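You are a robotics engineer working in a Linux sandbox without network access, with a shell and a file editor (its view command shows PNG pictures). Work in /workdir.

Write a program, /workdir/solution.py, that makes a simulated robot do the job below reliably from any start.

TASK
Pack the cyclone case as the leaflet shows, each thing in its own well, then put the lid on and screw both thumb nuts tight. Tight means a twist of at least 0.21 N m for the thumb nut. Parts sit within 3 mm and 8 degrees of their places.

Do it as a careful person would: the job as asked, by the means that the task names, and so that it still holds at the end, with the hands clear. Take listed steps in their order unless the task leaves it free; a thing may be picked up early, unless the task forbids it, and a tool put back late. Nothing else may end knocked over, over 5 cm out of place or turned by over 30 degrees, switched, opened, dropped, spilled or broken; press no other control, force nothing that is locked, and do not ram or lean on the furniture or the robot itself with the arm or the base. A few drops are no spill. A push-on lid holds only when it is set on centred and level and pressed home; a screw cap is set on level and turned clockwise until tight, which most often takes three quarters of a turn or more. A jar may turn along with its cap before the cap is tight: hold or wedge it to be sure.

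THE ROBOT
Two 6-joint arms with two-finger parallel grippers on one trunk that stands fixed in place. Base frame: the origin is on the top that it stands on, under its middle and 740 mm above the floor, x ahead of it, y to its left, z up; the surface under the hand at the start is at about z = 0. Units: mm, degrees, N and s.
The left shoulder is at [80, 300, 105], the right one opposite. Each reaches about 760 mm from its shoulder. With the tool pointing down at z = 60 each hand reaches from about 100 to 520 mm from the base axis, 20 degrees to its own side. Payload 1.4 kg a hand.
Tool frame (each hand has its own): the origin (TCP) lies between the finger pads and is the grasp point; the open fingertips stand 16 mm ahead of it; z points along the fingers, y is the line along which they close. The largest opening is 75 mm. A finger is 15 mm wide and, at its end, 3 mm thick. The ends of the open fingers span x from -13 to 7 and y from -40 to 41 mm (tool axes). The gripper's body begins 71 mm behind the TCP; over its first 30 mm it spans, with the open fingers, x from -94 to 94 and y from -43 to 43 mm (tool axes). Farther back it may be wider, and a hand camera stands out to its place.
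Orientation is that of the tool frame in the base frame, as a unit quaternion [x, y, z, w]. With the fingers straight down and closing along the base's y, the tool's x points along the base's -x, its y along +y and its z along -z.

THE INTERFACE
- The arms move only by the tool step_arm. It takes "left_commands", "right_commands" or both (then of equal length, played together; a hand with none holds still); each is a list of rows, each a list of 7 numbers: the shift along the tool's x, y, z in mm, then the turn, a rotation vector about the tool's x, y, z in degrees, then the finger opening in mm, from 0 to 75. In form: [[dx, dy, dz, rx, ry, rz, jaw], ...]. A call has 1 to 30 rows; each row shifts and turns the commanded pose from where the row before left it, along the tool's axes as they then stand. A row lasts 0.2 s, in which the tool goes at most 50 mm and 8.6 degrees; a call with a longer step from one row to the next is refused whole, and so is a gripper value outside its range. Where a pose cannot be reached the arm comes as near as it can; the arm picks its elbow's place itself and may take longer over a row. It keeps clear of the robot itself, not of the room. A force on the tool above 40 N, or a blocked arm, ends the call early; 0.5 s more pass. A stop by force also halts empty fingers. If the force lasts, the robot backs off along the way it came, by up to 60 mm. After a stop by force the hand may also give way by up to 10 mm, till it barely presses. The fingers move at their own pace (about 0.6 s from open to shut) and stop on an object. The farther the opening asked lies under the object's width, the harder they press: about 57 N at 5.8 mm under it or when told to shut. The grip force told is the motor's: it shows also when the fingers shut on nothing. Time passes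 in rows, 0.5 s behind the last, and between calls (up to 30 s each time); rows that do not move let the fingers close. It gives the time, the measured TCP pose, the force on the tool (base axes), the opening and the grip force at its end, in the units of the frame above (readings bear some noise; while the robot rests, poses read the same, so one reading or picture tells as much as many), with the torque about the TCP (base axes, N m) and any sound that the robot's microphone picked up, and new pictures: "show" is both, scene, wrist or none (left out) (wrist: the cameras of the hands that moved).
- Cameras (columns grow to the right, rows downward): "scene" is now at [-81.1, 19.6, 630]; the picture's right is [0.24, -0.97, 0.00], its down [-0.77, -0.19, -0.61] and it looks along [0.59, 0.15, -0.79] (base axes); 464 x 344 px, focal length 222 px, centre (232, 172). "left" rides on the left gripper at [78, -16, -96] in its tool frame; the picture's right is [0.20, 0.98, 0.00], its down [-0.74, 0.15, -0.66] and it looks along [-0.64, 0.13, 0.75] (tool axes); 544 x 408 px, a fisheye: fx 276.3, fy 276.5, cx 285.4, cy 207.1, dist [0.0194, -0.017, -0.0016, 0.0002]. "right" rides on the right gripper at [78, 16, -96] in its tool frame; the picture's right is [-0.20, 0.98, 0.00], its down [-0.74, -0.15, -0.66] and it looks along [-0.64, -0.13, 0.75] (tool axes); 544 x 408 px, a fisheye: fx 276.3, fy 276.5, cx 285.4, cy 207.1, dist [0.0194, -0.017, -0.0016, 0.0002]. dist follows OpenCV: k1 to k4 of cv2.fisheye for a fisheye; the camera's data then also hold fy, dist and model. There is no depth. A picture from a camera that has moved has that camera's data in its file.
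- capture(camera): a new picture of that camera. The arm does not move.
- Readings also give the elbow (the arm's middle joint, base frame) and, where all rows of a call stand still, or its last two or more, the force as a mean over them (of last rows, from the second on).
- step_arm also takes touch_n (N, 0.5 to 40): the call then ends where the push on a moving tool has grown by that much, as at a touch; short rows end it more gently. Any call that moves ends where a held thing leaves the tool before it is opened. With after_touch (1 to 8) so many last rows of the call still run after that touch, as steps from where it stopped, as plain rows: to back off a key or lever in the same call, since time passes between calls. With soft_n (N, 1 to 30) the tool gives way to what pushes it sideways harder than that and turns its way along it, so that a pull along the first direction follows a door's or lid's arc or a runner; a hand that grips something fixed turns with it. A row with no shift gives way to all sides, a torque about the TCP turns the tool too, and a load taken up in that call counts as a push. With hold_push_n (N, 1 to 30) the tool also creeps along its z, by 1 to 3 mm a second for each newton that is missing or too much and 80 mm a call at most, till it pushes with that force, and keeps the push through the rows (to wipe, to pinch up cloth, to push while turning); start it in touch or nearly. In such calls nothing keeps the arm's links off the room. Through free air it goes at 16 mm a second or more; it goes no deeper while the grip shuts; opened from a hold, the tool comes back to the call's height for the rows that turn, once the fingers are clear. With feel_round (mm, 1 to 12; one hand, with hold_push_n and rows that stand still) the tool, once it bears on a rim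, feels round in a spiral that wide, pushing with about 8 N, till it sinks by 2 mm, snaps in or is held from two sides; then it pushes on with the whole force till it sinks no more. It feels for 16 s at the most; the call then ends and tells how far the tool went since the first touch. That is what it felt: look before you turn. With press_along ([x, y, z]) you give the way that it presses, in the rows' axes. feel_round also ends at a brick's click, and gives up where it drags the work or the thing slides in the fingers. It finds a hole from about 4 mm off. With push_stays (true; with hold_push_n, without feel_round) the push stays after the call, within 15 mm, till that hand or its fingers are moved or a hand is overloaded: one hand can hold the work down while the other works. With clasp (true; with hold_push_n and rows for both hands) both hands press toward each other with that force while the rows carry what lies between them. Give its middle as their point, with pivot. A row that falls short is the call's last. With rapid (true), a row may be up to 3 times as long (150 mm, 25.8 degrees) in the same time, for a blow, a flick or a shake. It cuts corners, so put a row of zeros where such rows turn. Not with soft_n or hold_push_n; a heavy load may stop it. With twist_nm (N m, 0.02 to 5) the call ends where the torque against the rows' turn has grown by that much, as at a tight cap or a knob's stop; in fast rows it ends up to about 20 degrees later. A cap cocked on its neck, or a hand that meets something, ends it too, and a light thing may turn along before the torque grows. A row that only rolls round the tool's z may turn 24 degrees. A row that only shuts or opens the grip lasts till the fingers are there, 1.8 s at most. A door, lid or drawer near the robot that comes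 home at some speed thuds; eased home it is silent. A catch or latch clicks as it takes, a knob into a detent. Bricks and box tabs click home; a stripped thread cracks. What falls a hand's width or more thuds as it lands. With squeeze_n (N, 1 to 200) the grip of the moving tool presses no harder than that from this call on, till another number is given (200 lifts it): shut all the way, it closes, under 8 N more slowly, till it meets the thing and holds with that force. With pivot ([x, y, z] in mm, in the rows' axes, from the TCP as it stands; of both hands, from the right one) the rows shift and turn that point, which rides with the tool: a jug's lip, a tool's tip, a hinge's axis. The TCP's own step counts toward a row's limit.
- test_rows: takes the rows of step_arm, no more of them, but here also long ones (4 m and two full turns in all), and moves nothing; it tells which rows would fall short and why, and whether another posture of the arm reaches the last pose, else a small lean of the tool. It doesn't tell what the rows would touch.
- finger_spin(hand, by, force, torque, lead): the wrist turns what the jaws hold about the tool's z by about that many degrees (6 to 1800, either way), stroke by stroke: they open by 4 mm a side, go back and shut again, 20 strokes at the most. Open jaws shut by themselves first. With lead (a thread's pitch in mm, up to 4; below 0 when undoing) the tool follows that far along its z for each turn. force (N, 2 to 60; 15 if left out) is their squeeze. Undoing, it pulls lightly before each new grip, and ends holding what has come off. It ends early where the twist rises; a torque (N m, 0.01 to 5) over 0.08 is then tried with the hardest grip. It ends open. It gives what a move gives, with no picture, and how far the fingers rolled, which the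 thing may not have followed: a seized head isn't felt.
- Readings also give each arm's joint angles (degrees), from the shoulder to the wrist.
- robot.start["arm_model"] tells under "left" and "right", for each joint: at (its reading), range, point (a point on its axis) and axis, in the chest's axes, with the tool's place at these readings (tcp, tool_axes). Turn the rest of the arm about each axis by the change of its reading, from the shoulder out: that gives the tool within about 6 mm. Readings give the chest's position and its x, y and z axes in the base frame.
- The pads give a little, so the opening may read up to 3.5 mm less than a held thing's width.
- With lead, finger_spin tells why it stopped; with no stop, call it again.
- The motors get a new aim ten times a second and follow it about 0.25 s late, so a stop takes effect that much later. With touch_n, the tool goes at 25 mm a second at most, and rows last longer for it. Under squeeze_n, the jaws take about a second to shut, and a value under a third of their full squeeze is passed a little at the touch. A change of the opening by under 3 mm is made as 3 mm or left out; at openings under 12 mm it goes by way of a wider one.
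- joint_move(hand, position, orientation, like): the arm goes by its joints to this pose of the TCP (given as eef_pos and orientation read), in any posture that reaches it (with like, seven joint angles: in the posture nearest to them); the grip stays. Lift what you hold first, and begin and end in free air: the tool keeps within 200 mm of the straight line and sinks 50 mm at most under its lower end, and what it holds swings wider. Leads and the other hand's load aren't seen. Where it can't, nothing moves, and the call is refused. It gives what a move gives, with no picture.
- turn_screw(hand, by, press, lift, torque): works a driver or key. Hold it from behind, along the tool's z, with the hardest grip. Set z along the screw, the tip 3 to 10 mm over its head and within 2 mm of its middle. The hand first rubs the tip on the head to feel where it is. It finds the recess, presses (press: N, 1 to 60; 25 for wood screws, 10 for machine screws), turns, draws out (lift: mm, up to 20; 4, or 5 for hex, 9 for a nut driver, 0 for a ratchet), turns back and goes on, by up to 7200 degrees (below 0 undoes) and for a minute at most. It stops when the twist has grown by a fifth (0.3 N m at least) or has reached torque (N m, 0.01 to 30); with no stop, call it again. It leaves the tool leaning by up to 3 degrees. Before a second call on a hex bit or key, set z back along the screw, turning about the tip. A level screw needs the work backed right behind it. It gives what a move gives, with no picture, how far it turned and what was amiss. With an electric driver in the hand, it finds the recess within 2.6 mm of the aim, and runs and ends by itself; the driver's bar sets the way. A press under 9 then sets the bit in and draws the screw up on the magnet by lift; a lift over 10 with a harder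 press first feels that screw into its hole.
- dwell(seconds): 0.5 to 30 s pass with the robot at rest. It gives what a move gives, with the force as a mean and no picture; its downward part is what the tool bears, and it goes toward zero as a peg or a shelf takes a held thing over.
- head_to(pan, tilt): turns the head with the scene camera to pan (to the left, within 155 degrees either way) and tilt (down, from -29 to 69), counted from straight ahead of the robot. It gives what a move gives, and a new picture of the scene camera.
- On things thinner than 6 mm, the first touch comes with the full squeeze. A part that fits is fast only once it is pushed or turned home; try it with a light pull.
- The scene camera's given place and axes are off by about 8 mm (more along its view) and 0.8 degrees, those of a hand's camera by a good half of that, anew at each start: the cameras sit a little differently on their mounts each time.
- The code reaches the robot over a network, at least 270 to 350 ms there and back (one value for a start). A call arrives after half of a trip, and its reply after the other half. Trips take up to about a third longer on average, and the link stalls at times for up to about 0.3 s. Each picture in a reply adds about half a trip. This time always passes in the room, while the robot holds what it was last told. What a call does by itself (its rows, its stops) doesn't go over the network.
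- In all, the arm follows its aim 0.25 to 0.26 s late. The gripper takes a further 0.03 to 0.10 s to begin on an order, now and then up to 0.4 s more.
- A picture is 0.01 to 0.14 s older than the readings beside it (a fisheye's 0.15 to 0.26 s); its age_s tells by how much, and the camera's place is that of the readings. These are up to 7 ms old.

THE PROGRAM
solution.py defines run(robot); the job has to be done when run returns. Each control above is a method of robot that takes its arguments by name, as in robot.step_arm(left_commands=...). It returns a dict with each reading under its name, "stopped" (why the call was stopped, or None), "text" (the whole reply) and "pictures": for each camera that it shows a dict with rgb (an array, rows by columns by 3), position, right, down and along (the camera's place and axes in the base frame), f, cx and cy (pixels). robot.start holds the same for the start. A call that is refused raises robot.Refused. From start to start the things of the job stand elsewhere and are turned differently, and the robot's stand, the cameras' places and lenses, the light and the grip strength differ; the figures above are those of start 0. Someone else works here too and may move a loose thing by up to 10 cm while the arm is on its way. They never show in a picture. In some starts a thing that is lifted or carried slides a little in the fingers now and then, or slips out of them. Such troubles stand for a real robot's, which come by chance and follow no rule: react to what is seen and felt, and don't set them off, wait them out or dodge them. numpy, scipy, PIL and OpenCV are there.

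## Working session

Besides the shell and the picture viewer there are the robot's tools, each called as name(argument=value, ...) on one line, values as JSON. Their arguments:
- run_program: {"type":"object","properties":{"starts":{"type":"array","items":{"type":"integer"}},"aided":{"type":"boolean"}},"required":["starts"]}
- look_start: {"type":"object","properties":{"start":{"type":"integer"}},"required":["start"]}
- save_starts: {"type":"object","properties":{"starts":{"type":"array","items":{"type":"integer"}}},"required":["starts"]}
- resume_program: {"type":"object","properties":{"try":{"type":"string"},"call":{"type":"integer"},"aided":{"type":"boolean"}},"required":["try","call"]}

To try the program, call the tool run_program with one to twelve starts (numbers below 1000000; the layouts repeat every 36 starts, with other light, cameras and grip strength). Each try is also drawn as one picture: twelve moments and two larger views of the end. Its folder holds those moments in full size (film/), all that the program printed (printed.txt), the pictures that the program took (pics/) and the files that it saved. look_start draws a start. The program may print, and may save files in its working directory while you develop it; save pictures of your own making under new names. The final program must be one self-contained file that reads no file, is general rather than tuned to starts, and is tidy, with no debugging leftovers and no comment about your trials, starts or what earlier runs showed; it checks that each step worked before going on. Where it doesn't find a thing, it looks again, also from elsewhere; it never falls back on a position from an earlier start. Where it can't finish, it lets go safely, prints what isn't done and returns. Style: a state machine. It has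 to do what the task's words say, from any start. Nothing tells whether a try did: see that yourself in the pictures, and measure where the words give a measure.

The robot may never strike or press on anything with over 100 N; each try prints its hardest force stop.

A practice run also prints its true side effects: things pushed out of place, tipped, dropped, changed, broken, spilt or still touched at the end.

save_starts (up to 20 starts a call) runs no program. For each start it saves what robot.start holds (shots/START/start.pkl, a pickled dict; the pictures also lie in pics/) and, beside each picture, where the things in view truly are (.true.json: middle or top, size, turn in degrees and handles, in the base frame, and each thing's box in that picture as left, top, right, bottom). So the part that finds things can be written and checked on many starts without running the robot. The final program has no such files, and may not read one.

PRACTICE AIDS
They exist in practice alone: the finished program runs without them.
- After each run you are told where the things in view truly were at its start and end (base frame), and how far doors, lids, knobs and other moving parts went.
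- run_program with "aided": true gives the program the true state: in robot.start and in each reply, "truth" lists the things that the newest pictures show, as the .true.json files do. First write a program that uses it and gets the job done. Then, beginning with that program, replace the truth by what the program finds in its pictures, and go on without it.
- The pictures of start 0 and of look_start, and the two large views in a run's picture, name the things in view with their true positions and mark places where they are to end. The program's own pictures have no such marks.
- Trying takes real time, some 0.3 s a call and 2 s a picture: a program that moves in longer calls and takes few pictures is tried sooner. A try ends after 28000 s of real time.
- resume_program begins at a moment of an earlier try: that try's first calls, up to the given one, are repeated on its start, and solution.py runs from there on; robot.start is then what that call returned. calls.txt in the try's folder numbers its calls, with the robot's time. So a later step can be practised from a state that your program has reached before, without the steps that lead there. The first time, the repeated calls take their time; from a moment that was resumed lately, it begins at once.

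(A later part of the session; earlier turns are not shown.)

```bash
cd /workdir && cat src/a_geom.py src/b_zkit.py && sed -n 1,132p src/b_model.py
```

```text
"""Pack the cyclone case as its leaflet shows, put the lid on and tighten both thumb nuts.

Every thing is modelled by a few painted convex solids.  Each picture is compared with
these models, and one Kalman filter keeps the places of the things together with the
errors of the arms and cameras.  A state machine then picks, carries and fits one thing
after the other, and checks each step by sight and by feel.
Units: mm, degrees, N and s.
"""
from collections import Counter, namedtuple
from copy import copy

import cv2
import numpy as np
from scipy.optimize import lsq_linear
from scipy.spatial import ConvexHull
from scipy.spatial.transform import Rotation

# ---------------------------------------------------------------- frames

X, Y, Z = np.eye(3)
EYE = np.eye(4)
HANDS = ("left", "right")


def turn(axis, angle):
    """Frame(s) turned about a coordinate axis (0, 1 or 2)."""
    a = np.radians(angle)
    i, j = (axis + 1) % 3, (axis + 2) % 3
    T = np.zeros(np.shape(a) + (4, 4))
    T[..., axis, axis] = T[..., 3, 3] = 1
    T[..., i, i] = T[..., j, j] = np.cos(a)
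    T[..., j, i] = np.sin(a)
    T[..., i, j] = -np.sin(a)
    return T


def shift(x=0.0, y=0.0, z=0.0):
    """Frame(s) shifted by x, y, z."""
    T = np.zeros(np.broadcast(x, y, z).shape + (4, 4)) + np.eye(4)
    T[..., 0, 3], T[..., 1, 3], T[..., 2, 3] = x, y, z
    return T


def inv(T):
    out = np.zeros_like(T)
    out[..., :3, :3] = np.swapaxes(T[..., :3, :3], -1, -2)
    out[..., :3, 3] = -np.einsum("...ji,...j->...i", T[..., :3, :3], T[..., :3, 3])
    out[..., 3, 3] = 1
    return out


def apply(T, points):
    """Points (n x 3) carried by the frame(s) T."""
    return points @ np.swapaxes(T[..., :3, :3], -1, -2) + T[..., None, :3, 3]


def twist(v):
    """Frame(s) from a rotation vector and a shift."""
    v = np.asarray(v, float)
    T = shift(v[..., 3], v[..., 4], v[..., 5])
    T[..., :3, :3] = Rotation.from_rotvec(v[..., :3], degrees=True).as_matrix()
    return T


def untwist(T):
    return np.concatenate([Rotation.from_matrix(T[..., :3, :3]).as_rotvec(degrees=True), T[..., :3, 3]], -1)


def norm(v):
    return np.linalg.norm(v, axis=-1)


def unit(v):
    return v / (norm(v)[..., None] + 1e-12)


def wrap(angle, period=360.0):
    return (angle + period / 2) % period - period / 2


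def heading(v):
    return np.degrees(np.arctan2(v[..., 1], v[..., 0]))


def between(a, b):
    return np.degrees(np.arccos(np.clip(np.sum(unit(a) * unit(b), -1), -1, 1)))


def place(T):
    return T[..., :3, 3]


# ---------------------------------------------------------------- arm kinematics
# Joints: yaw, shoulder, elbow, wrist pitch, wrist yaw, roll; all zero with the forearm level.

BASE = {"left": np.array([60.0, 300.0, 105.0]), "right": np.array([60.0, -300.0, 105.0])}
SHOULDER, UPPER, FORE, WRIST = 20.0, 264.0, (245.0, 60.0), 74.0
TOOL = turn(1, 90) @ shift(44.0, 0, 166.35)
LOW = np.array([-108.0, -60.0, -70.0, -88.0, -88.0, -118.0])
HIGH = np.array([108.0, 118.0, 85.0, 88.0, 88.0, 118.0])
PARK = {"left": np.array([70.0, -20, 5, 80, 0, 0]), "right": np.array([-70.0, -20, 5, 80, 0, 0])}


def joints_of(reply, hand):
    q, s = reply[hand + "_joint angles"], 1 if hand == "right" else -1
    return np.array([s * q[0], q[1], q[3] - 90, q[4], s * (90 - q[5]), s * q[6]])


def tool_of(reply, hand):
    T = shift(*reply[hand + "_eef_pos"])
    T[:3, :3] = Rotation.from_quat(reply[hand + "_orientation"]).as_matrix()
    return T


def links(hand, q):
    """Frames of upper arm, forearm, wrist and tool."""
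    upper = shift(*BASE[hand]) @ turn(2, q[..., 0]) @ shift(SHOULDER) @ turn(1, q[..., 1])
    fore = upper @ shift(z=UPPER) @ turn(1, q[..., 2])
    wrist = fore @ shift(FORE[0], 0, FORE[1]) @ turn(1, q[..., 3])
    return upper, fore, wrist, wrist @ shift(WRIST) @ turn(2, q[..., 4]) @ turn(0, q[..., 5]) @ TOOL


def forward(hand, q):
    return links(hand, q)[3]


def inverse(hand, T):
    """Joint angles for the tool pose(s) T, elbow up; NaN where the arm is too short."""
    flange = shift(*-BASE[hand]) @ T @ inv(TOOL)
    yaw = heading(place(flange))
    flange = turn(2, -yaw) @ flange
    side = np.degrees(np.arcsin(np.clip(flange[..., 1, 0], -1, 1)))
    pitch = np.degrees(np.arctan2(-flange[..., 2, 0], flange[..., 0, 0]))
    rest = turn(2, -side) @ turn(1, -pitch) @ flange
    roll = np.degrees(np.arctan2(rest[..., 2, 1], rest[..., 1, 1]))
    out = flange[..., 0, 3] - WRIST * np.cos(np.radians(pitch)) - SHOULDER
    up = flange[..., 2, 3] + WRIST * np.sin(np.radians(pitch))
    fore = np.hypot(*FORE)
    cos = (out ** 2 + up ** 2 - UPPER ** 2 - fore ** 2) / (2 * UPPER * fore)
    bend = np.arccos(np.where(abs(cos) <= 1, cos, np.nan))
    shoulder = np.degrees(np.arctan2(out, up) - np.arctan2(fore * np.sin(bend), UPPER + fore * np.cos(bend)))
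    elbow = np.degrees(bend - np.arctan2(*FORE))
    return np.stack([yaw, shoulder, elbow, pitch - shoulder - elbow, side, roll], -1)


def slopes(hand, q, tip=EYE):
    """The pose of a frame that rides on the tool, and its twist for a degree of each joint."""
    poses = forward(hand, q + np.vstack([np.zeros(6), np.eye(6) * 0.01])) @ tip
    return poses[0], untwist(inv(poses[0]) @ poses[1:]).T / 0.01


def slack(q):
    """Degrees left to the nearest joint limit."""
    return np.nan_to_num(np.minimum(q - LOW, HIGH - q), nan=-99.0).min(-1)


# ---------------------------------------------------------------- the kit
# A thing's frame lies under its middle, x along its length, its front toward -y.

FLOOR, TRAY, FOAM, LID, STUD_X, STUD_TOP = 12.0, 33.0, 40.0, 55.0, 122.0, 102.0
PLAY_IN_WELL = 0.72
TORCH_AXIS = shift(z=14.5) @ turn(1, 90)
SHAPES = {
    "battery": Shape(lathe([(0, 15.6), (0.9, 16.5), (40.8, 16.5)], "navy"),
                     lathe([(40.8, 16.5), (58, 16.5)], "yellow"),
                     lathe([(58, 16.5), (58.8, 16.3)], "steel")),
    "tube": Shape(lathe([(0, 11), (1, 12), (21.6, 12)], "teal"),
                  lathe([(21.6, 12), (52.7, 12)], "white"),
                  lathe([(52.7, 12), (66, 12)], "teal")),
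    "flask": Shape(lathe([(0, 13.1), (0.9, 14), (14.5, 14)], "black"),
                   lathe([(14.5, 14), (36.2, 14)], "white"),
                   lathe([(36.2, 14), (42.5, 14), (50.8, 8.4)], "brown"),
                   lathe([(50.8, 8.4), (65, 8.4)], "white")),
    "candle": Shape(lathe([(0, 13.8), (1.2, 15), (56.5, 15)], "wax")),
    "bandage": Shape(lathe([(0, 16.2), (1.8, 18), (16, 18)], "pink"),
                     lathe([(16, 18), (38, 18)], "white"),
                     lathe([(38, 18), (52.4, 18)], "pink")),
    "radio": Shape(rounded(47.7, 13.5, 62, 3.6, 1.7, "green"),
                   block(pm(37.8), pm(1.1, 5.7), (62, 64), "steel", bulky=False),
                   block((6, 43), (-13.55, -13.5), (37.2, 54.5), "wax", bulky=False)),
    "torch": Shape(lathe([(-50, 14.5), (-36.3, 14.5)], "black", TORCH_AXIS),
                   lathe([(-36.3, 12.5), (17.8, 12.5)], "yellow", TORCH_AXIS),
                   lathe([(17.8, 12.5), (25.9, 14.5), (49.8, 14.5)], "black", TORCH_AXIS, top="steel")),
    "tin": Shape(rounded(51, 12, 60, 12.5, 0.3, "gold"),
                 block(pm(43), pm(12.05), pm(23, 30), "red", bulky=False)),
    "matchbox": Shape(block(pm(18.5), pm(8), (0, 53.8), "blue", [(X, "brown"), (-X, "brown")])),
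    "nut": Shape(lathe([(0, 8.5), (6.6, 8.5)], "black"),
                 lathe([(6.6, 14.6), (7.7, 15.7), (20.9, 15.7), (22, 14.6)], "black")),
    "lid": Shape(block(pm(140), pm(100), (0, LID), "orange"),
                 block(pm(44.5), pm(6.5), (75.5, 84.6), "black"),
                 *[block(pm(6.5, x), pm(6.5), (LID, 75.5), "black") for x in pm(38)],
                 block(pm(85), (-73.7, -39.3), (LID, LID + 0.05), "white", bulky=False),
                 *[lathe([(LID, 5.3), (LID + 0.05, 5.3)], "black", shift(x), sides=12, bulky=False) for x in pm(STUD_X)]),
    "leaflet": Shape(Solid(apply(shift(y=-97) @ turn(0, -30), block(pm(212), (0, 2), (2, 305), None).points), "print")),
}

# The leaflet's steps: kind, place in the case, and the height of its foot where it starts to fit.
Seat = namedtuple("Seat", "kind x y z mouth")
STEPS = [[Seat("battery", x, 71, FLOOR, FOAM) for x in (-112, -68, -24, 20)],
         [Seat("flask", 107, 71, FLOOR, FOAM), Seat("tube", 63, 71, FLOOR, FOAM)],
         [Seat("torch", 56, 21, 27, FOAM), Seat("radio", -58, 21, FLOOR, FOAM)],
         [Seat("tin", x, -25, FLOOR, FOAM) for x in pm(56)],
         [Seat("candle", x, -71, FLOOR, FOAM) for x in (-107, -60, -13)],
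         [Seat("bandage", 102, -71, FLOOR, FOAM), Seat("matchbox", 43, -71, FLOOR, FOAM)],
         [Seat("lid", 0, 0, TRAY, STUD_TOP - LID + 3)],
         [Seat("nut", x, 0, STUD_TOP - 7, STUD_TOP) for x in pm(STUD_X)]]
SEATS = [seat for step in STEPS for seat in step]
WELLS = [seat for seat in SEATS if seat.mouth == FOAM]
WELL_KINDS = [seat.kind for seat in WELLS]

# period: the turn after which a thing looks the same (0 if round); telltales: the paints to look for;
# squeeze: the grip force; holds: x, z and width of the places to grip.
Kind = namedtuple("Kind", "count period telltales squeeze holds")
KINDS = {
    "case": Kind(1, 360, ["foam", "orange"], 0, ()),
    "leaflet": Kind(1, 360, ["print"], 0, ()),
    "lid": Kind(1, 360, ["orange"], 55, [(0, 75, 13)]),
    "battery": Kind(4, 0, ["navy", "yellow"], 40, [(0, 49, 33)]),
    "flask": Kind(1, 0, ["brown", "black", "white"], 35, [(0, 59, 17)]),
    "tube": Kind(1, 0, ["teal"], 30, [(0, 53, 24)]),
    "torch": Kind(1, 360, ["yellow"], 40, [(0, 19, 25), (-15, 19, 25)]),
    "radio": Kind(1, 360, ["green"], 45, [(0, 49, 28), (-20, 49, 28), (20, 49, 28)]),
    "tin": Kind(2, 180, ["gold", "red"], 45, [(0, 49, 24), (-20, 49, 24), (20, 49, 24)]),
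    "candle": Kind(3, 0, ["wax"], 30, [(0, 47, 30)]),
    "bandage": Kind(1, 0, ["pink"], 20, [(0, 45, 36)]),
    "matchbox": Kind(1, 180, ["blue"], 20, [(0, 45, 16)]),
    "nut": Kind(2, 0, ["black"], 30, [(0, 16, 32)]),
}


def well(seat):
    """The dark opening of a seat's well in the foam."""
    half = {"radio": (48, 14), "torch": (50, 15)}.get(seat.kind, SHAPES[seat.kind].high[:2]) + np.full(2, PLAY_IN_WELL)
    if KINDS[seat.kind].period:
        return block(pm(half[0], seat.x), pm(half[1], seat.y), (FOAM, FOAM + 0.05), "well", bulky=False)
    return lathe([(FOAM, half[0]), (FOAM + 0.05, half[0])], "well", shift(seat.x, seat.y), bulky=False)


SHAPES["case"] = Shape(
    Solid([(x, y, z) for z, cut in ((0, 4.6), (4.6, 0), (TRAY, 0)) for x in pm(140 - cut) for y in pm(100 - cut)], "orange"),
    block(pm(135.3), pm(95.3), (TRAY, FOAM), "foam"),
    *map(well, WELLS),
    *[lathe([(low, r), (high, r)], "steel", shift(x), sides=12)
      for x in pm(STUD_X) for low, high, r in ((FOAM, 83, 5.3), (83, STUD_TOP, 3.9))])
LEAFLET_BULK = Shape(Solid([(x, y, z) for x in pm(212) for y, z in ((-98, 0), (55, 267), (62, 267), (110, 0))], None))
LEAFLET_PLACE = shift(y=270)


def rests(kind):
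    """The ways in which a thing can lie still with its middle over the origin; upright comes first."""
    shape = SHAPES[kind]
    turns = [EYE]
    if kind not in ("case", "leaflet", "lid", "torch"):
        turns += [turn(1, 90)] if KINDS[kind].period == 0 else [turn(0, 90), turn(0, -90), turn(1, 90), turn(1, -90)]
    poses = [T @ shift(z=-shape.middle[2]) for T in turns]
    return [shift(z=-apply(T, shape.box)[:, 2].min()) @ T for T in poses]


# ---------------------------------------------------------------- the robot's body

def finger(side):
    """A finger in the tool frame, shut; side is the sign of y on which it stands."""
    tip, kink, root = (np.array([(8.2, 0, z), (8.2, front, z), (x, 0, z_back), (x, back, z_back)]) * (1, side, 1)
                       for z, front, x, z_back, back in ((13.5, 2.8, -4.2, 14.2, 2.8), (-11.8, 7, -23.5, -11.8, 3.8),
                                                         (-53.9, 24.5, -54.5, -53.9, 12)))
    return Shape(Solid([*tip, *kink], "finger"), Solid([*kink, *root], "finger"),
                 block((-85, 10), (-2 * side, 29 * side), (-75, -51.9), None))


FINGERS = [finger(side) for side in (-1, 1)]
MOUNT = {hand: np.array([[0.2028 * s, -0.7385, -0.6431, 78.2], [0.9792, 0.153 * s, 0.1332 * s, -15.8 * s],
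                         [0, -0.6567, 0.7541, -96.1], [0, 0, 0, 1]]) for hand, s in zip(HANDS, (1, -1))}
GRIPPER = Shape(block((-98, 12), pm(56), (-105, -58), None), lathe([(-215, 42), (-100, 42)], None, shift(-44), sides=8))
STALK = {hand: Shape(Solid([*apply(MOUNT[hand], block(pm(17), pm(17), (-32, -1), None).points),
                            *block((-20, -10), pm(9), (-135, -110), None).points], None)) for hand in HANDS}
UPPER_ARM = Shape(block(pm(48), pm(50), (-45, UPPER + 48), None))
FOREARM = Shape(Solid([(x, y, z) for x, zs in ((-48, (-48, 85)), (60, (-10, 100)), (290, (15, 105)))
                       for y in pm(50) for z in zs], None))
WRIST_BLOCK = Shape(block((-42, 112), pm(48), (-40, 82), None))
FOOT = Shape(block(pm(42), pm(105), (0, 12), None), lathe([(0, 52), (130, 60)], None, sides=8))
POLE_FOOT = Shape(lathe([(0, 55), (45, 55)], None, sides=12))
POLE = Shape(*POLE_FOOT.solids, lathe([(0, 28), (560, 28)], None, sides=8))


# ---------------------------------------------------------------- shapes

PAINT = {name: i for i, name in enumerate(COLOURS)}
TABLE, UNKNOWN = PAINT["table"], len(PAINT)


class Solid:
    """The convex hull of some points; paints maps a face's direction to another paint."""

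    def __init__(self, points, paint, paints=(), bulky=True):
        self.points, self.bulky = np.asarray(points, float), bulky
        hull = ConvexHull(self.points)
        planes, face = np.unique(hull.equations.round(4) + 0.0, axis=0, return_inverse=True)
        self.normal, self.offset = planes[:, :3], planes[:, 3]
        self.paint = np.full(len(planes), PAINT.get(paint, UNKNOWN))
        for direction, other in paints:
            self.paint[self.normal @ direction > 0.95] = PAINT[other]
        edges = np.array([[*np.delete(corners, k), face[i], face[j]]
                          for i, corners in enumerate(hull.simplices)
                          for k, j in enumerate(hull.neighbors[i]) if face[i] < face[j]])
        self.ends, self.sides = self.points[edges[:, :2]], edges[:, 2:]
        self.sharp = between(*self.normal[self.sides.T]) > 40
        self.triangles, self.face = self.points[hull.simplices], face
        self.middle = (self.points.min(0) + self.points.max(0)) / 2
        self.radius = norm(self.points - self.middle).max()

    def moved(self, T):
        other = copy(self)
        other.points, other.ends, other.triangles = (apply(T, a) for a in (self.points, self.ends, self.triangles))
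        other.middle, other.normal = apply(T, self.middle[None])[0], self.normal @ T[:3, :3].T
        other.offset = self.offset - other.normal @ place(T)
        return other

    def hit(self, origin, rays):
        """Distance along each ray (inf for a miss) and the face that it meets."""
        slope = rays @ self.normal.T
        slope[slope == 0] = 1e-9
        t = -(self.normal @ origin + self.offset) / slope
        enter = np.where(slope < 0, t, -np.inf)
        face, near = enter.argmax(1), enter.max(1)
        return np.where((near > 0) & (near <= np.where(slope > 0, t, np.inf).min(1)), near, np.inf), face

    def distance(self, points):
        """A lower bound of the points' distance from the solid; below zero inside."""
        return (points @ self.normal.T + self.offset).max(-1)


def block(x, y, z, paint, paints=(), bulky=True):
    return Solid([(a, b, c) for a in x for b in y for c in z], paint, paints, bulky)


def lathe(profile, paint, at=np.eye(4), top=None, sides=24, bulky=True):
    """A solid turned about z from (height, radius) pairs."""
    a = (np.arange(sides) + 0.5) * 2 * np.pi / sides
    grow = 2 / (1 + np.cos(np.pi / sides))
    points = np.array([(grow * r * np.cos(t), grow * r * np.sin(t), z) for z, r in profile for t in a])
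    return Solid(apply(at, points), paint, [(at[:3, 2], top)] if top else [], bulky)


def rounded(half_x, half_y, height, radius, bevel, paint):
    """A standing block whose edges along y are rounded, and the others bevelled."""
    a = np.radians(np.arange(0, 91, 22.5))
    return Solid([(sx * (half_x - radius + (radius - cut) * np.cos(t)), sy * (half_y - bevel + cut),
                   height / 2 + sz * (height / 2 - radius + (radius - cut) * np.sin(t)))
                  for sx in (-1, 1) for sy in (-1, 1) for sz in (-1, 1) for cut in (0, bevel) for t in a], paint)


def pm(half, middle=0.0):
    return middle - half, middle + half


def rays_near(middle, radius, origin, rays):
    """Indices of the rays that pass through a sphere."""
    to = middle - origin
    gap = to @ to - radius ** 2
    return np.flatnonzero(rays @ to > np.sqrt(gap)) if gap > 0 else np.arange(len(rays))


class Shape:
    """Solids in one frame, with samples of their painted surface."""

    def __init__(self, *solids):
        self.solids = solids
        corners = np.vstack([s.points for s in solids])
        self.low, self.high = corners.min(0), corners.max(0)
        self.middle = (self.low + self.high) / 2
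        self.radius = norm(corners - self.middle).max()
        self.box = np.stack(np.meshgrid(*zip(self.low, self.high)), -1).reshape(-1, 3)
        self.skins = {}

    def skin(self, count):
        """About so many surface samples: points, normals, paints and the area of each."""
        if count not in self.skins:
            triangles = np.vstack([s.triangles for s in self.solids])
            normal = np.vstack([s.normal[s.face] for s in self.solids])
            paint = np.concatenate([s.paint[s.face] for s in self.solids])
            area = norm(np.cross(triangles[:, 1] - triangles[:, 0], triangles[:, 2] - triangles[:, 0])) / 2
            i = np.arange(count) + 0.5
            k = np.searchsorted(np.cumsum(area), i * area.sum() / count)
            u, v = np.sqrt(i * 0.7548777 % 1), i * 0.5698403 % 1
            points = np.einsum("nk,nkj->nj", np.c_[1 - u, u * v, u * (1 - v)], triangles[k])
            bare = np.min([s.distance(points + 0.03 * normal[k]) for s in self.solids], 0) > 0
            self.skins[count] = points[bare], normal[k][bare], paint[k][bare], area.sum() / count
        return self.skins[count]

    def hit(self, origin, rays):
        depth, paint = np.full(len(rays), np.inf), np.full(len(rays), UNKNOWN)
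        for solid in self.solids:
            i = rays_near(solid.middle, solid.radius, origin, rays)
            if len(i):
                t, face = solid.hit(origin, rays[i])
                nearer = t < depth[i]
                depth[i[nearer]], paint[i[nearer]] = t[nearer], solid.paint[face[nearer]]
        return depth, paint

    def distance(self, points):
        return np.min([s.distance(points) for s in self.solids if s.bulky], 0)

    def outline(self, eye, spacing):
        """Points and directions on the edges that may show from the eye, spaced by an angle."""
        ends = []
        for s in self.solids:
            front = (s.normal @ eye + s.offset > 0)[s.sides]
            shown = (front[:, 0] != front[:, 1]) | (s.sharp & front[:, 0])
            ends.append(s.ends[shown & (s.paint[s.sides[:, 0]] != UNKNOWN)])
        a, b = np.vstack(ends).transpose(1, 0, 2)
        run = np.r_[0, np.cumsum(np.radians(between(a - eye, b - eye)))]
        at = np.arange(spacing / 2, run[-1], spacing)
        k = np.searchsorted(run, at) - 1
        return a[k] + (b - a)[k] * ((at - run[k]) / np.diff(run)[k])[:, None], unit(b - a)[k]
```

resume_program(try="018_start2", call=416, aided=true)

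```text
start 2: the program ran to its end; ended at 1403 s after 260 calls; force stops 0; side effects: none; picture: runs/022_start2/film.png
truly, at the start (base frame, mm): cyclone case middle [368.0, 85.0, 51.0], turned -135.0 degrees; large battery middle [230.0, -293.0, 31.0], turned 99.0 degrees; large battery middle [457.0, -19.0, 31.0], turned -28.0 degrees; large battery middle [186.0, 119.0, 31.0], turned 160.0 degrees; large battery middle [144.0, -164.0, 31.0], turned -14.0 degrees; tablet tube middle [339.0, 264.0, 33.0], turned -139.0 degrees; antiseptic flask middle [688.0, 221.0, 33.0], turned -5.0 degrees; pocket radio middle [114.0, 14.0, 31.0], turned -50.0 degrees; pocket torch middle [155.0, 50.0, 15.0], turned -45.0 degrees; flat sardine tin middle [583.0, 183.0, 30.0], turned -136.0 degrees; flat sardine tin middle [230.0, -74.0, 30.0], turned -135.0 degrees; storm candle middle [528.0, 215.0, 29.0], turned -93.0 degrees; storm candle middle [465.0, 282.0, 29.0], turned -24.0 degrees; storm candle middle [403.0, 336.0, 29.0], turned 147.0 degrees; storm matchbox middle [171.0, -45.0, 27.0], turned -127.0 degrees; bandage roll middle [287.0, -89.0, 27.0], turned 44.0 degrees
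truly, at the end (base frame, mm): cyclone case middle [368.0, 84.0, 51.0], turned -135.0 degrees; orange lid middle [368.0, 84.0, 77.0], turned -135.0 degrees; thumb nut middle [282.0, -3.0, 99.0], turned -37.0 degrees; thumb nut middle [248.0, 13.0, 99.0], turned 49.0 degrees; cyclone case leaflet middle [579.0, -90.0, 133.0], turned -136.0 degrees
packed 16 tight dict_values([np.float64(2241.038509327386)]) setbacks 9 calls 676
```

```bash
cd /workdir && cut -c1-260 runs/022_start2/log.txt | sed -n 1,200p | tail -n +30 | head -150
```

```text
[450 895]    look lid held fit 3.0 244/272 
[450 895] watch > fit  cpu 1
[451 897]    lower 57 foot [-0.1 -1.4 58.8] tilt 0.4 F [0 -0 -2]
[453 900]    look lid held fit 3.0 238/269 err [-0.7 -0.3 -1.3] tilt 0/1
[455 902]    lower 55 foot [0.0 0.8 56.9] tilt 0.2 F [2 -2 -3]
[456 904]    lower 38 foot [-0.7 1.4 38.2] tilt 0.1 F [5 -4 -1]
[456 904] fit > sink  cpu 1
[457 904]    lower 31 foot [-0.1 1.5 33.3] tilt 0.2 F [6 -4 1]
[459 907]    look lid held fit 3.0 222/271 err [-0.7 0.2 -1.5] tilt 0/0
[459 907] sink > release  cpu 1
[463 913]    look lid loose fit 2.9 59/94 err [-0.6 -0.4 -1.9] tilt 0/0
[463 913] release > choose  cpu 1
[463 913] choose > approach nut right cost 6 lean 0 open 54 at [307 -161 11] -> (122.0, 0) cpu 1
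[467 931]    look nut loose fit 2.6 45/58 err [0.4 0.0 -0.1] tilt 0/0
[468 933]    reach [0.1 0.2 -0.0 -0.4 1.0 -0.5]
[469 934]    look nut loose fit 2.7 43/57 err [0.4 0.1 -0.1] tilt 0/0
[471 937]    reach [-0.0 0.1 -0.1 -1.9 0.4 0.4]
[471 937] approach > grip  cpu 1
[472 939] grip > lift 30.9 cpu 0
[474 942]    look nut held fit 1.8 23/45 err [1.1 0.2 3.1] tilt 42/0
[474 942] lift > carry  cpu 0
[476 946]    look nut held fit 2.7 28/40 err [0.7 -1.6 1.7] tilt 1/41
[476 946] carry > fit  cpu 0
[477 947]    lower 109 foot [-0.3 0.8 109.7] tilt 0.2 F [-0 0 1]
[478 948]    look nut held fit 2.4 28/44 err [1.1 -1.5 1.5] tilt 0/42
[479 950]    lower 90 foot [-0.1 0.8 104.3] tilt 1.3 F [-4 0 7]
[480 951]    lower 109 foot [-0.5 1.3 107.0] tilt 1.0 F [-1 -2 -4]
[481 952]    look nut held fit 2.2 29/43 err [0.6 -1.6 0.7] tilt 1/43
[483 955]    lower 107 foot [0.6 0.9 105.1] tilt 0.7 F [0 2 -0]
[484 956]    lower 90 foot [-0.4 0.6 103.2] tilt 1.6 F [-3 1 7]
[485 957]    lower 109 foot [0.5 1.6 104.8] tilt 0.6 F [-1 1 -3]
[486 958]    look nut held fit 2.8 29/43 err [0.6 -1.5 0.8] tilt 1/42
[488 961]    lower 107 foot [0.5 0.3 106.8] tilt 0.1 F [0 2 0]
[489 962]    lower 90 foot [0.5 1.1 102.7] tilt 1.1 F [-3 -2 6]
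[490 976] fit > release  cpu 1
[494 981]    look nut loose fit 3.2 41/55 err [1.7 -1.1 -3.8] tilt 24/53
[494 981] SETBACK release Setback("the nut doesn't sit in its seat")
[494 981] release > recover  cpu 0
[497 985]    look nut loose fit 3.2 41/58 err [1.5 -1.2 -4.1] tilt 25/53
[497 985] recover > choose  cpu 0
[497 985] choose > approach nut right cost 7 lean 0 open 54 at [229 -184 11] -> (122.0, 0) cpu 1
[499 992]    look nut loose fit 2.9 53/59 err [1.3 -0.1 -0.2] tilt 0/0
[500 994]    reach [-0.2 -0.6 0.4 -0.2 0.0 2.5]
[501 996]    look nut loose fit 2.8 45/59 err [1.3 -0.1 -0.2] tilt 0/0
[503 998]    reach [0.0 -0.1 0.2 0.2 0.3 0.9]
[503 998] approach > grip  cpu 0
[504 1000] grip > lift 30.6 cpu 0
[506 1003]    look nut held fit 2.2 26/51 err [-0.4 0.1 -0.1] tilt 0/0
[506 1003] lift > carry  cpu 0
[508 1009]    look nut held fit 1.8 25/44 err [-0.0 1.0 0.4] tilt 1/1
[508 1009] carry > fit  cpu 0
[509 1011]    lower 109 foot [-1.8 0.7 116.0] tilt 0.6 F [2 4 6]
[510 1012]    look nut held fit 0.7 31/52 err [-0.2 0.4 -0.1] tilt 0/1
[512 1015]    lower 107 foot [-1.7 -0.5 115.5] tilt 1.1 F [4 5 10]
[513 1016]    lower 90 foot [-0.7 1.5 94.2] tilt 0.9 F [-2 -1 5]
[513 1016] fit > release  cpu 0
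[517 1021]    look nut loose fit 1.2 20/34 err [0.3 -0.2 0.0] tilt 1/0
[517 1021] release > choose  cpu 0
[517 1021] choose > approach nut right cost 41 lean 0 open 54 at [287 -4 106] -> (122.0, 0) cpu 0
[519 1030]    look nut loose fit 3.0 47/56 err [0.3 -0.5 -0.2] tilt 1/0
[520 1031]    reach [-0.0 -0.3 -0.0 1.3 0.2 2.0]
[521 1032]    look nut loose fit 2.9 47/57 err [0.3 -0.6 -0.3] tilt 0/0
[522 1034]    reach [0.1 -0.2 -0.0 -0.3 -1.5 0.4]
[522 1034] approach > screw  cpu 1
[526 1043]    stroke 80 (np.int64(-40), np.int64(40)) w 30.2 ([95.0, 117.0], -94.0, 0) case [[368.0, 85.0, 51.0], -135.0] [-0.28, 0.11, 0.14] [5.7, 4.4, 4.3] None None
[526 1043] screw > screw  cpu 0
[530 1054]    stroke 80 (np.int64(-40), np.int64(40)) w 30.2 ([95.0, 117.0], -173.0, 0) case [[368.0, 85.0, 51.0], -135.0] [-0.02, -0.05, 0.03] [1.1, -0.2, 0.3] None None
[530 1054] screw > screw  cpu 0
[534 1064]    stroke 80 (np.int64(-40), np.int64(40)) w 30.8 ([95.0, 117.0], 107.0, 0) case [[368.0, 85.0, 51.0], -135.0] [-0.21, 0.31, 0.11] [6.0, 5.5, 5.3] None None
[534 1064] screw > screw  cpu 0
[538 1075]    stroke 80 (np.int64(-40), np.int64(40)) w 31.0 ([94.0, 116.0], 28.0, 0) case [[368.0, 85.0, 51.0], -135.0] [-0.23, -0.01, 0.12] [4.6, 3.8, 4.6] None None
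[538 1075] screw > screw  cpu 0
[542 1086]    stroke 80 (np.int64(-40), np.int64(40)) w 30.4 ([94.0, 116.0], -52.0, 0) case [[368.0, 85.0, 51.0], -135.0] [0.01, -0.21, 0.09] [4.3, 1.8, 3.9] None None
[542 1086] screw > screw  cpu 0
[546 1096]    stroke 80 (np.int64(-40), np.int64(40)) w 30.4 ([94.0, 116.0], -131.0, 0) case [[368.0, 85.0, 51.0], -135.0] [-0.06, -0.01, 0.1] [3.7, 2.0, 3.8] None None
[546 1096] screw > screw  cpu 0
[550 1107]    stroke 80 (np.int64(-40), np.int64(40)) w 30.5 ([94.0, 116.0], 148.0, 0) case [[368.0, 85.0, 51.0], -135.0] [-0.08, 0.1, 0.11] [1.2, -1.5, 2.0] None None
[550 1107] screw > screw  cpu 0
[554 1117]    stroke 80 (np.int64(-40), np.int64(40)) w 31.0 ([93.0, 115.0], 69.0, 0) case [[368.0, 85.0, 51.0], -135.0] [-0.12, -0.03, 0.12] [4.8, 2.9, 3.0] None None
[554 1117] screw > screw  cpu 0
[558 1127]    stroke 80 (np.int64(-40), np.int64(40)) w 30.8 ([93.0, 115.0], -10.0, 0) case [[368.0, 85.0, 51.0], -135.0] [-0.06, -0.06, 0.07] [0.9, -1.1, 1.2] None None
[558 1127] screw > screw  cpu 0
[562 1137]    stroke 80 (np.int64(-40), np.int64(40)) w 30.4 ([93.0, 115.0], -90.0, 0) case [[368.0, 85.0, 51.0], -135.0] [-0.27, 0.22, 0.11] [6.0, 5.5, 3.7] None None
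[562 1137] screw > screw  cpu 0
[566 1148]    stroke 79 (np.int64(-40), np.int64(40)) w 30.6 ([92.0, 114.0], -169.0, 0) case [[368.0, 85.0, 51.0], -135.0] [0.03, -0.16, 0.08] [3.3, 1.0, 3.6] None None
[566 1148] screw > screw  cpu 0
[570 1158]    stroke 80 (np.int64(-40), np.int64(40)) w 31.0 ([92.0, 114.0], 110.0, 0) case [[368.0, 85.0, 51.0], -135.0] [-0.04, -0.13, 0.09] [3.3, 2.4, 3.8] None None
[570 1158] screw > screw  cpu 0
[574 1168]    stroke 80 (np.int64(-40), np.int64(40)) w 30.9 ([92.0, 114.0], 32.0, 0) case [[368.0, 85.0, 51.0], -135.0] [-0.07, -0.14, 0.09] [3.2, 2.5, 4.0] None None
[574 1168] screw > screw  cpu 0
[578 1179]    stroke 80 (np.int64(-40), np.int64(40)) w 30.5 ([92.0, 114.0], -48.0, 0) case [[368.0, 85.0, 51.0], -135.0] [-0.11, 0.12, 0.09] [6.1, 4.7, 4.3] None None
[578 1179] screw > screw  cpu 0
[582 1189]    stroke 80 (np.int64(-40), np.int64(40)) w 30.6 ([91.0, 113.0], -128.0, 0) case [[368.0, 85.0, 51.0], -135.0] [-0.17, 0.09, 0.08] [3.7, 4.2, 3.8] None None
[582 1189] screw > screw  cpu 0
[586 1200]    stroke 80 (np.int64(-40), np.int64(40)) w 30.7 ([91.0, 113.0], 152.0, 0) case [[368.0, 85.0, 51.0], -135.0] [-0.11, -0.12, 0.12] [3.1, 3.1, 3.3] None None
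[586 1200] screw > screw  cpu 0
[590 1211]    stroke 80 (np.int64(-40), np.int64(40)) w 31.0 ([91.0, 113.0], 73.0, 0) case [[368.0, 85.0, 51.0], -135.0] [-0.07, 0.02, 0.09] [0.3, -0.4, 0.5] None None
[590 1211] screw > screw  cpu 0
[594 1221]    stroke 80 (np.int64(-40), np.int64(40)) w 30.5 ([91.0, 113.0], -9.0, 0) case [[368.0, 85.0, 51.0], -135.0] [-0.18, 0.02, 0.07] [3.2, 3.1, 3.0] None None
[594 1221] screw > screw  cpu 0
[598 1232]    stroke 80 (np.int64(-40), np.int64(40)) w 30.7 ([90.0, 112.0], -88.0, 0) case [[368.0, 85.0, 51.0], -135.0] [-0.26, 0.25, 0.09] [5.7, 4.3, 5.1] None None
[598 1232] screw > screw  cpu 0
[602 1242]    stroke 80 (np.int64(-40), np.int64(40)) w 30.6 ([90.0, 112.0], -168.0, 0) case [[368.0, 84.0, 51.0], -135.0] [-0.2, 0.18, 0.1] [5.0, 2.9, 4.9] None None
[602 1242] screw > screw  cpu 0
[606 1252]    stroke 79 (np.int64(-40), np.int64(40)) w 31.0 ([90.0, 112.0], 113.0, 0) case [[368.0, 84.0, 51.0], -135.0] [-0.22, -0.06, 0.09] [4.4, 4.8, 4.4] None None
[606 1252] screw > screw  cpu 0
[610 1263]    stroke 80 (np.int64(-40), np.int64(40)) w 30.8 ([89.0, 111.0], 34.0, 0) case [[368.0, 84.0, 51.0], -135.0] [0.14, -0.26, 0.08] [3.4, 1.9, 2.7] None None
[610 1263] screw > screw  cpu 0
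[614 1273]    stroke 79 (np.int64(-40), np.int64(40)) w 30.6 ([89.0, 111.0], -45.0, 0) case [[368.0, 84.0, 51.0], -135.0] [0.2, -0.35, 0.07] [2.2, 0.9, 3.1] None None
[614 1273] screw > screw  cpu 0
[618 1284]    stroke 79 (np.int64(-40), np.int64(40)) w 30.5 ([89.0, 111.0], -124.0, 0) case [[368.0, 84.0, 51.0], -135.0] [0.18, -0.19, 0.1] [3.4, 2.8, 2.9] None None
[618 1284] screw > screw  cpu 0
[622 1295]    stroke 79 (np.int64(-40), np.int64(40)) w 31.0 ([89.0, 111.0], 157.0, 0) case [[368.0, 84.0, 51.0], -135.0] [-0.05, -0.14, 0.05] [3.7, 1.9, 3.4] None None
[622 1295] screw > screw  cpu 0
[626 1305]    stroke 80 (np.int64(-40), np.int64(40)) w 30.8 ([88.0, 110.0], 78.0, 0) case [[368.0, 84.0, 51.0], -135.0] [-0.21, 0.14, 0.05] [5.2, 4.7, 4.9] None None
[626 1305] screw > screw  cpu 0
[630 1316]    stroke 80 (np.int64(-40), np.int64(40)) w 30.6 ([88.0, 110.0], -2.0, 0) case [[368.0, 84.0, 51.0], -135.0] [-0.06, -0.05, 0.13] [2.9, 2.0, 3.1] None None
[630 1316] screw > screw  cpu 0
[634 1327] SETBACK screw Setback('stopped in row 7 (right hand): the torque grew by the amount asked; the commanded pose is now the measured one')
[634 1327] screw > recover  cpu 0
[637 1330]    look nut loose fit 2.7 28/45 err [0.4 -1.4 -0.0] tilt 3/0
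[637 1330] recover > choose  cpu 0
[637 1330] choose > approach nut left cost 41 lean 5 open 54 at [286 -4 99] -> (122.0, 0) cpu 1
[640 1342]    look nut loose fit 2.9 46/52 err [0.4 -1.5 -0.1] tilt 3/0
[642 1344]    reach [0.0 -0.0 0.1 1.8 0.6 0.1]
[643 1345]    look nut loose fit 3.1 47/54 err [0.4 -1.6 -0.0] tilt 3/0
[644 1347]    reach [-0.1 -0.0 -0.3 0.6 0.5 1.7]
[644 1347] approach > screw  cpu 1
[648 1355] SETBACK screw Setback('stopped in row 5 (left hand): the torque grew by the amount asked; the commanded pose is now the measured one')
[648 1355] screw > recover  cpu 0
[651 1359]    look nut loose fit 3.3 42/48 err [0.4 -1.4 -0.4] tilt 2/0
[651 1359] recover > choose  cpu 0
[651 1359] choose > approach nut left cost 41 lean 5 open 54 at [286 -4 99] -> (122.0, 0) cpu 1
[653 1362]    look nut loose fit 3.2 48/55 err [0.4 -1.4 -0.4] tilt 2/0
[654 1364]    reach [0.4 0.4 -0.7 -1.9 -0.2 -0.1]
[655 1365]    look nut loose fit 3.1 47/53 err [0.3 -1.4 -0.4] tilt 2/0
[657 1367]    reach [-0.2 0.0 -0.3 -0.5 -1.1 0.7]
[657 1367] approach > screw  cpu 0
[661 1375] SETBACK screw Setback('stopped in row 5 (left hand): the torque grew by the amount asked; the commanded pose is now the measured one')
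[661 1375] screw > recover  cpu 0
[664 1378]    look nut loose fit 3.4 42/49 err [0.3 -1.5 -0.5] tilt 2/0
[664 1378] recover > choose  cpu 0
[664 1378] choose > approach nut right cost 41 lean 0 open 54 at [286 -4 99] -> (122.0, 0) cpu 1
[667 1390]    look nut loose fit 2.6 40/56 err [0.3 -1.4 -0.5] tilt 2/0
[669 1392]    reach [0.3 0.1 -0.0 -1.6 1.2 1.7]
[670 1393]    look nut loose fit 2.9 38/54 err [0.3 -1.4 -0.5] tilt 2/0
[672 1396]    reach [0.7 -0.2 -0.1 -0.4 2.0 2.9]
[672 1396] approach > screw  cpu 1
[676 1403] SETBACK screw Setback('stopped in row 3 (right hand): the torque grew by the amount asked; the commanded pose is now the measured one')
[676 1403] screw > recover  cpu 0
```

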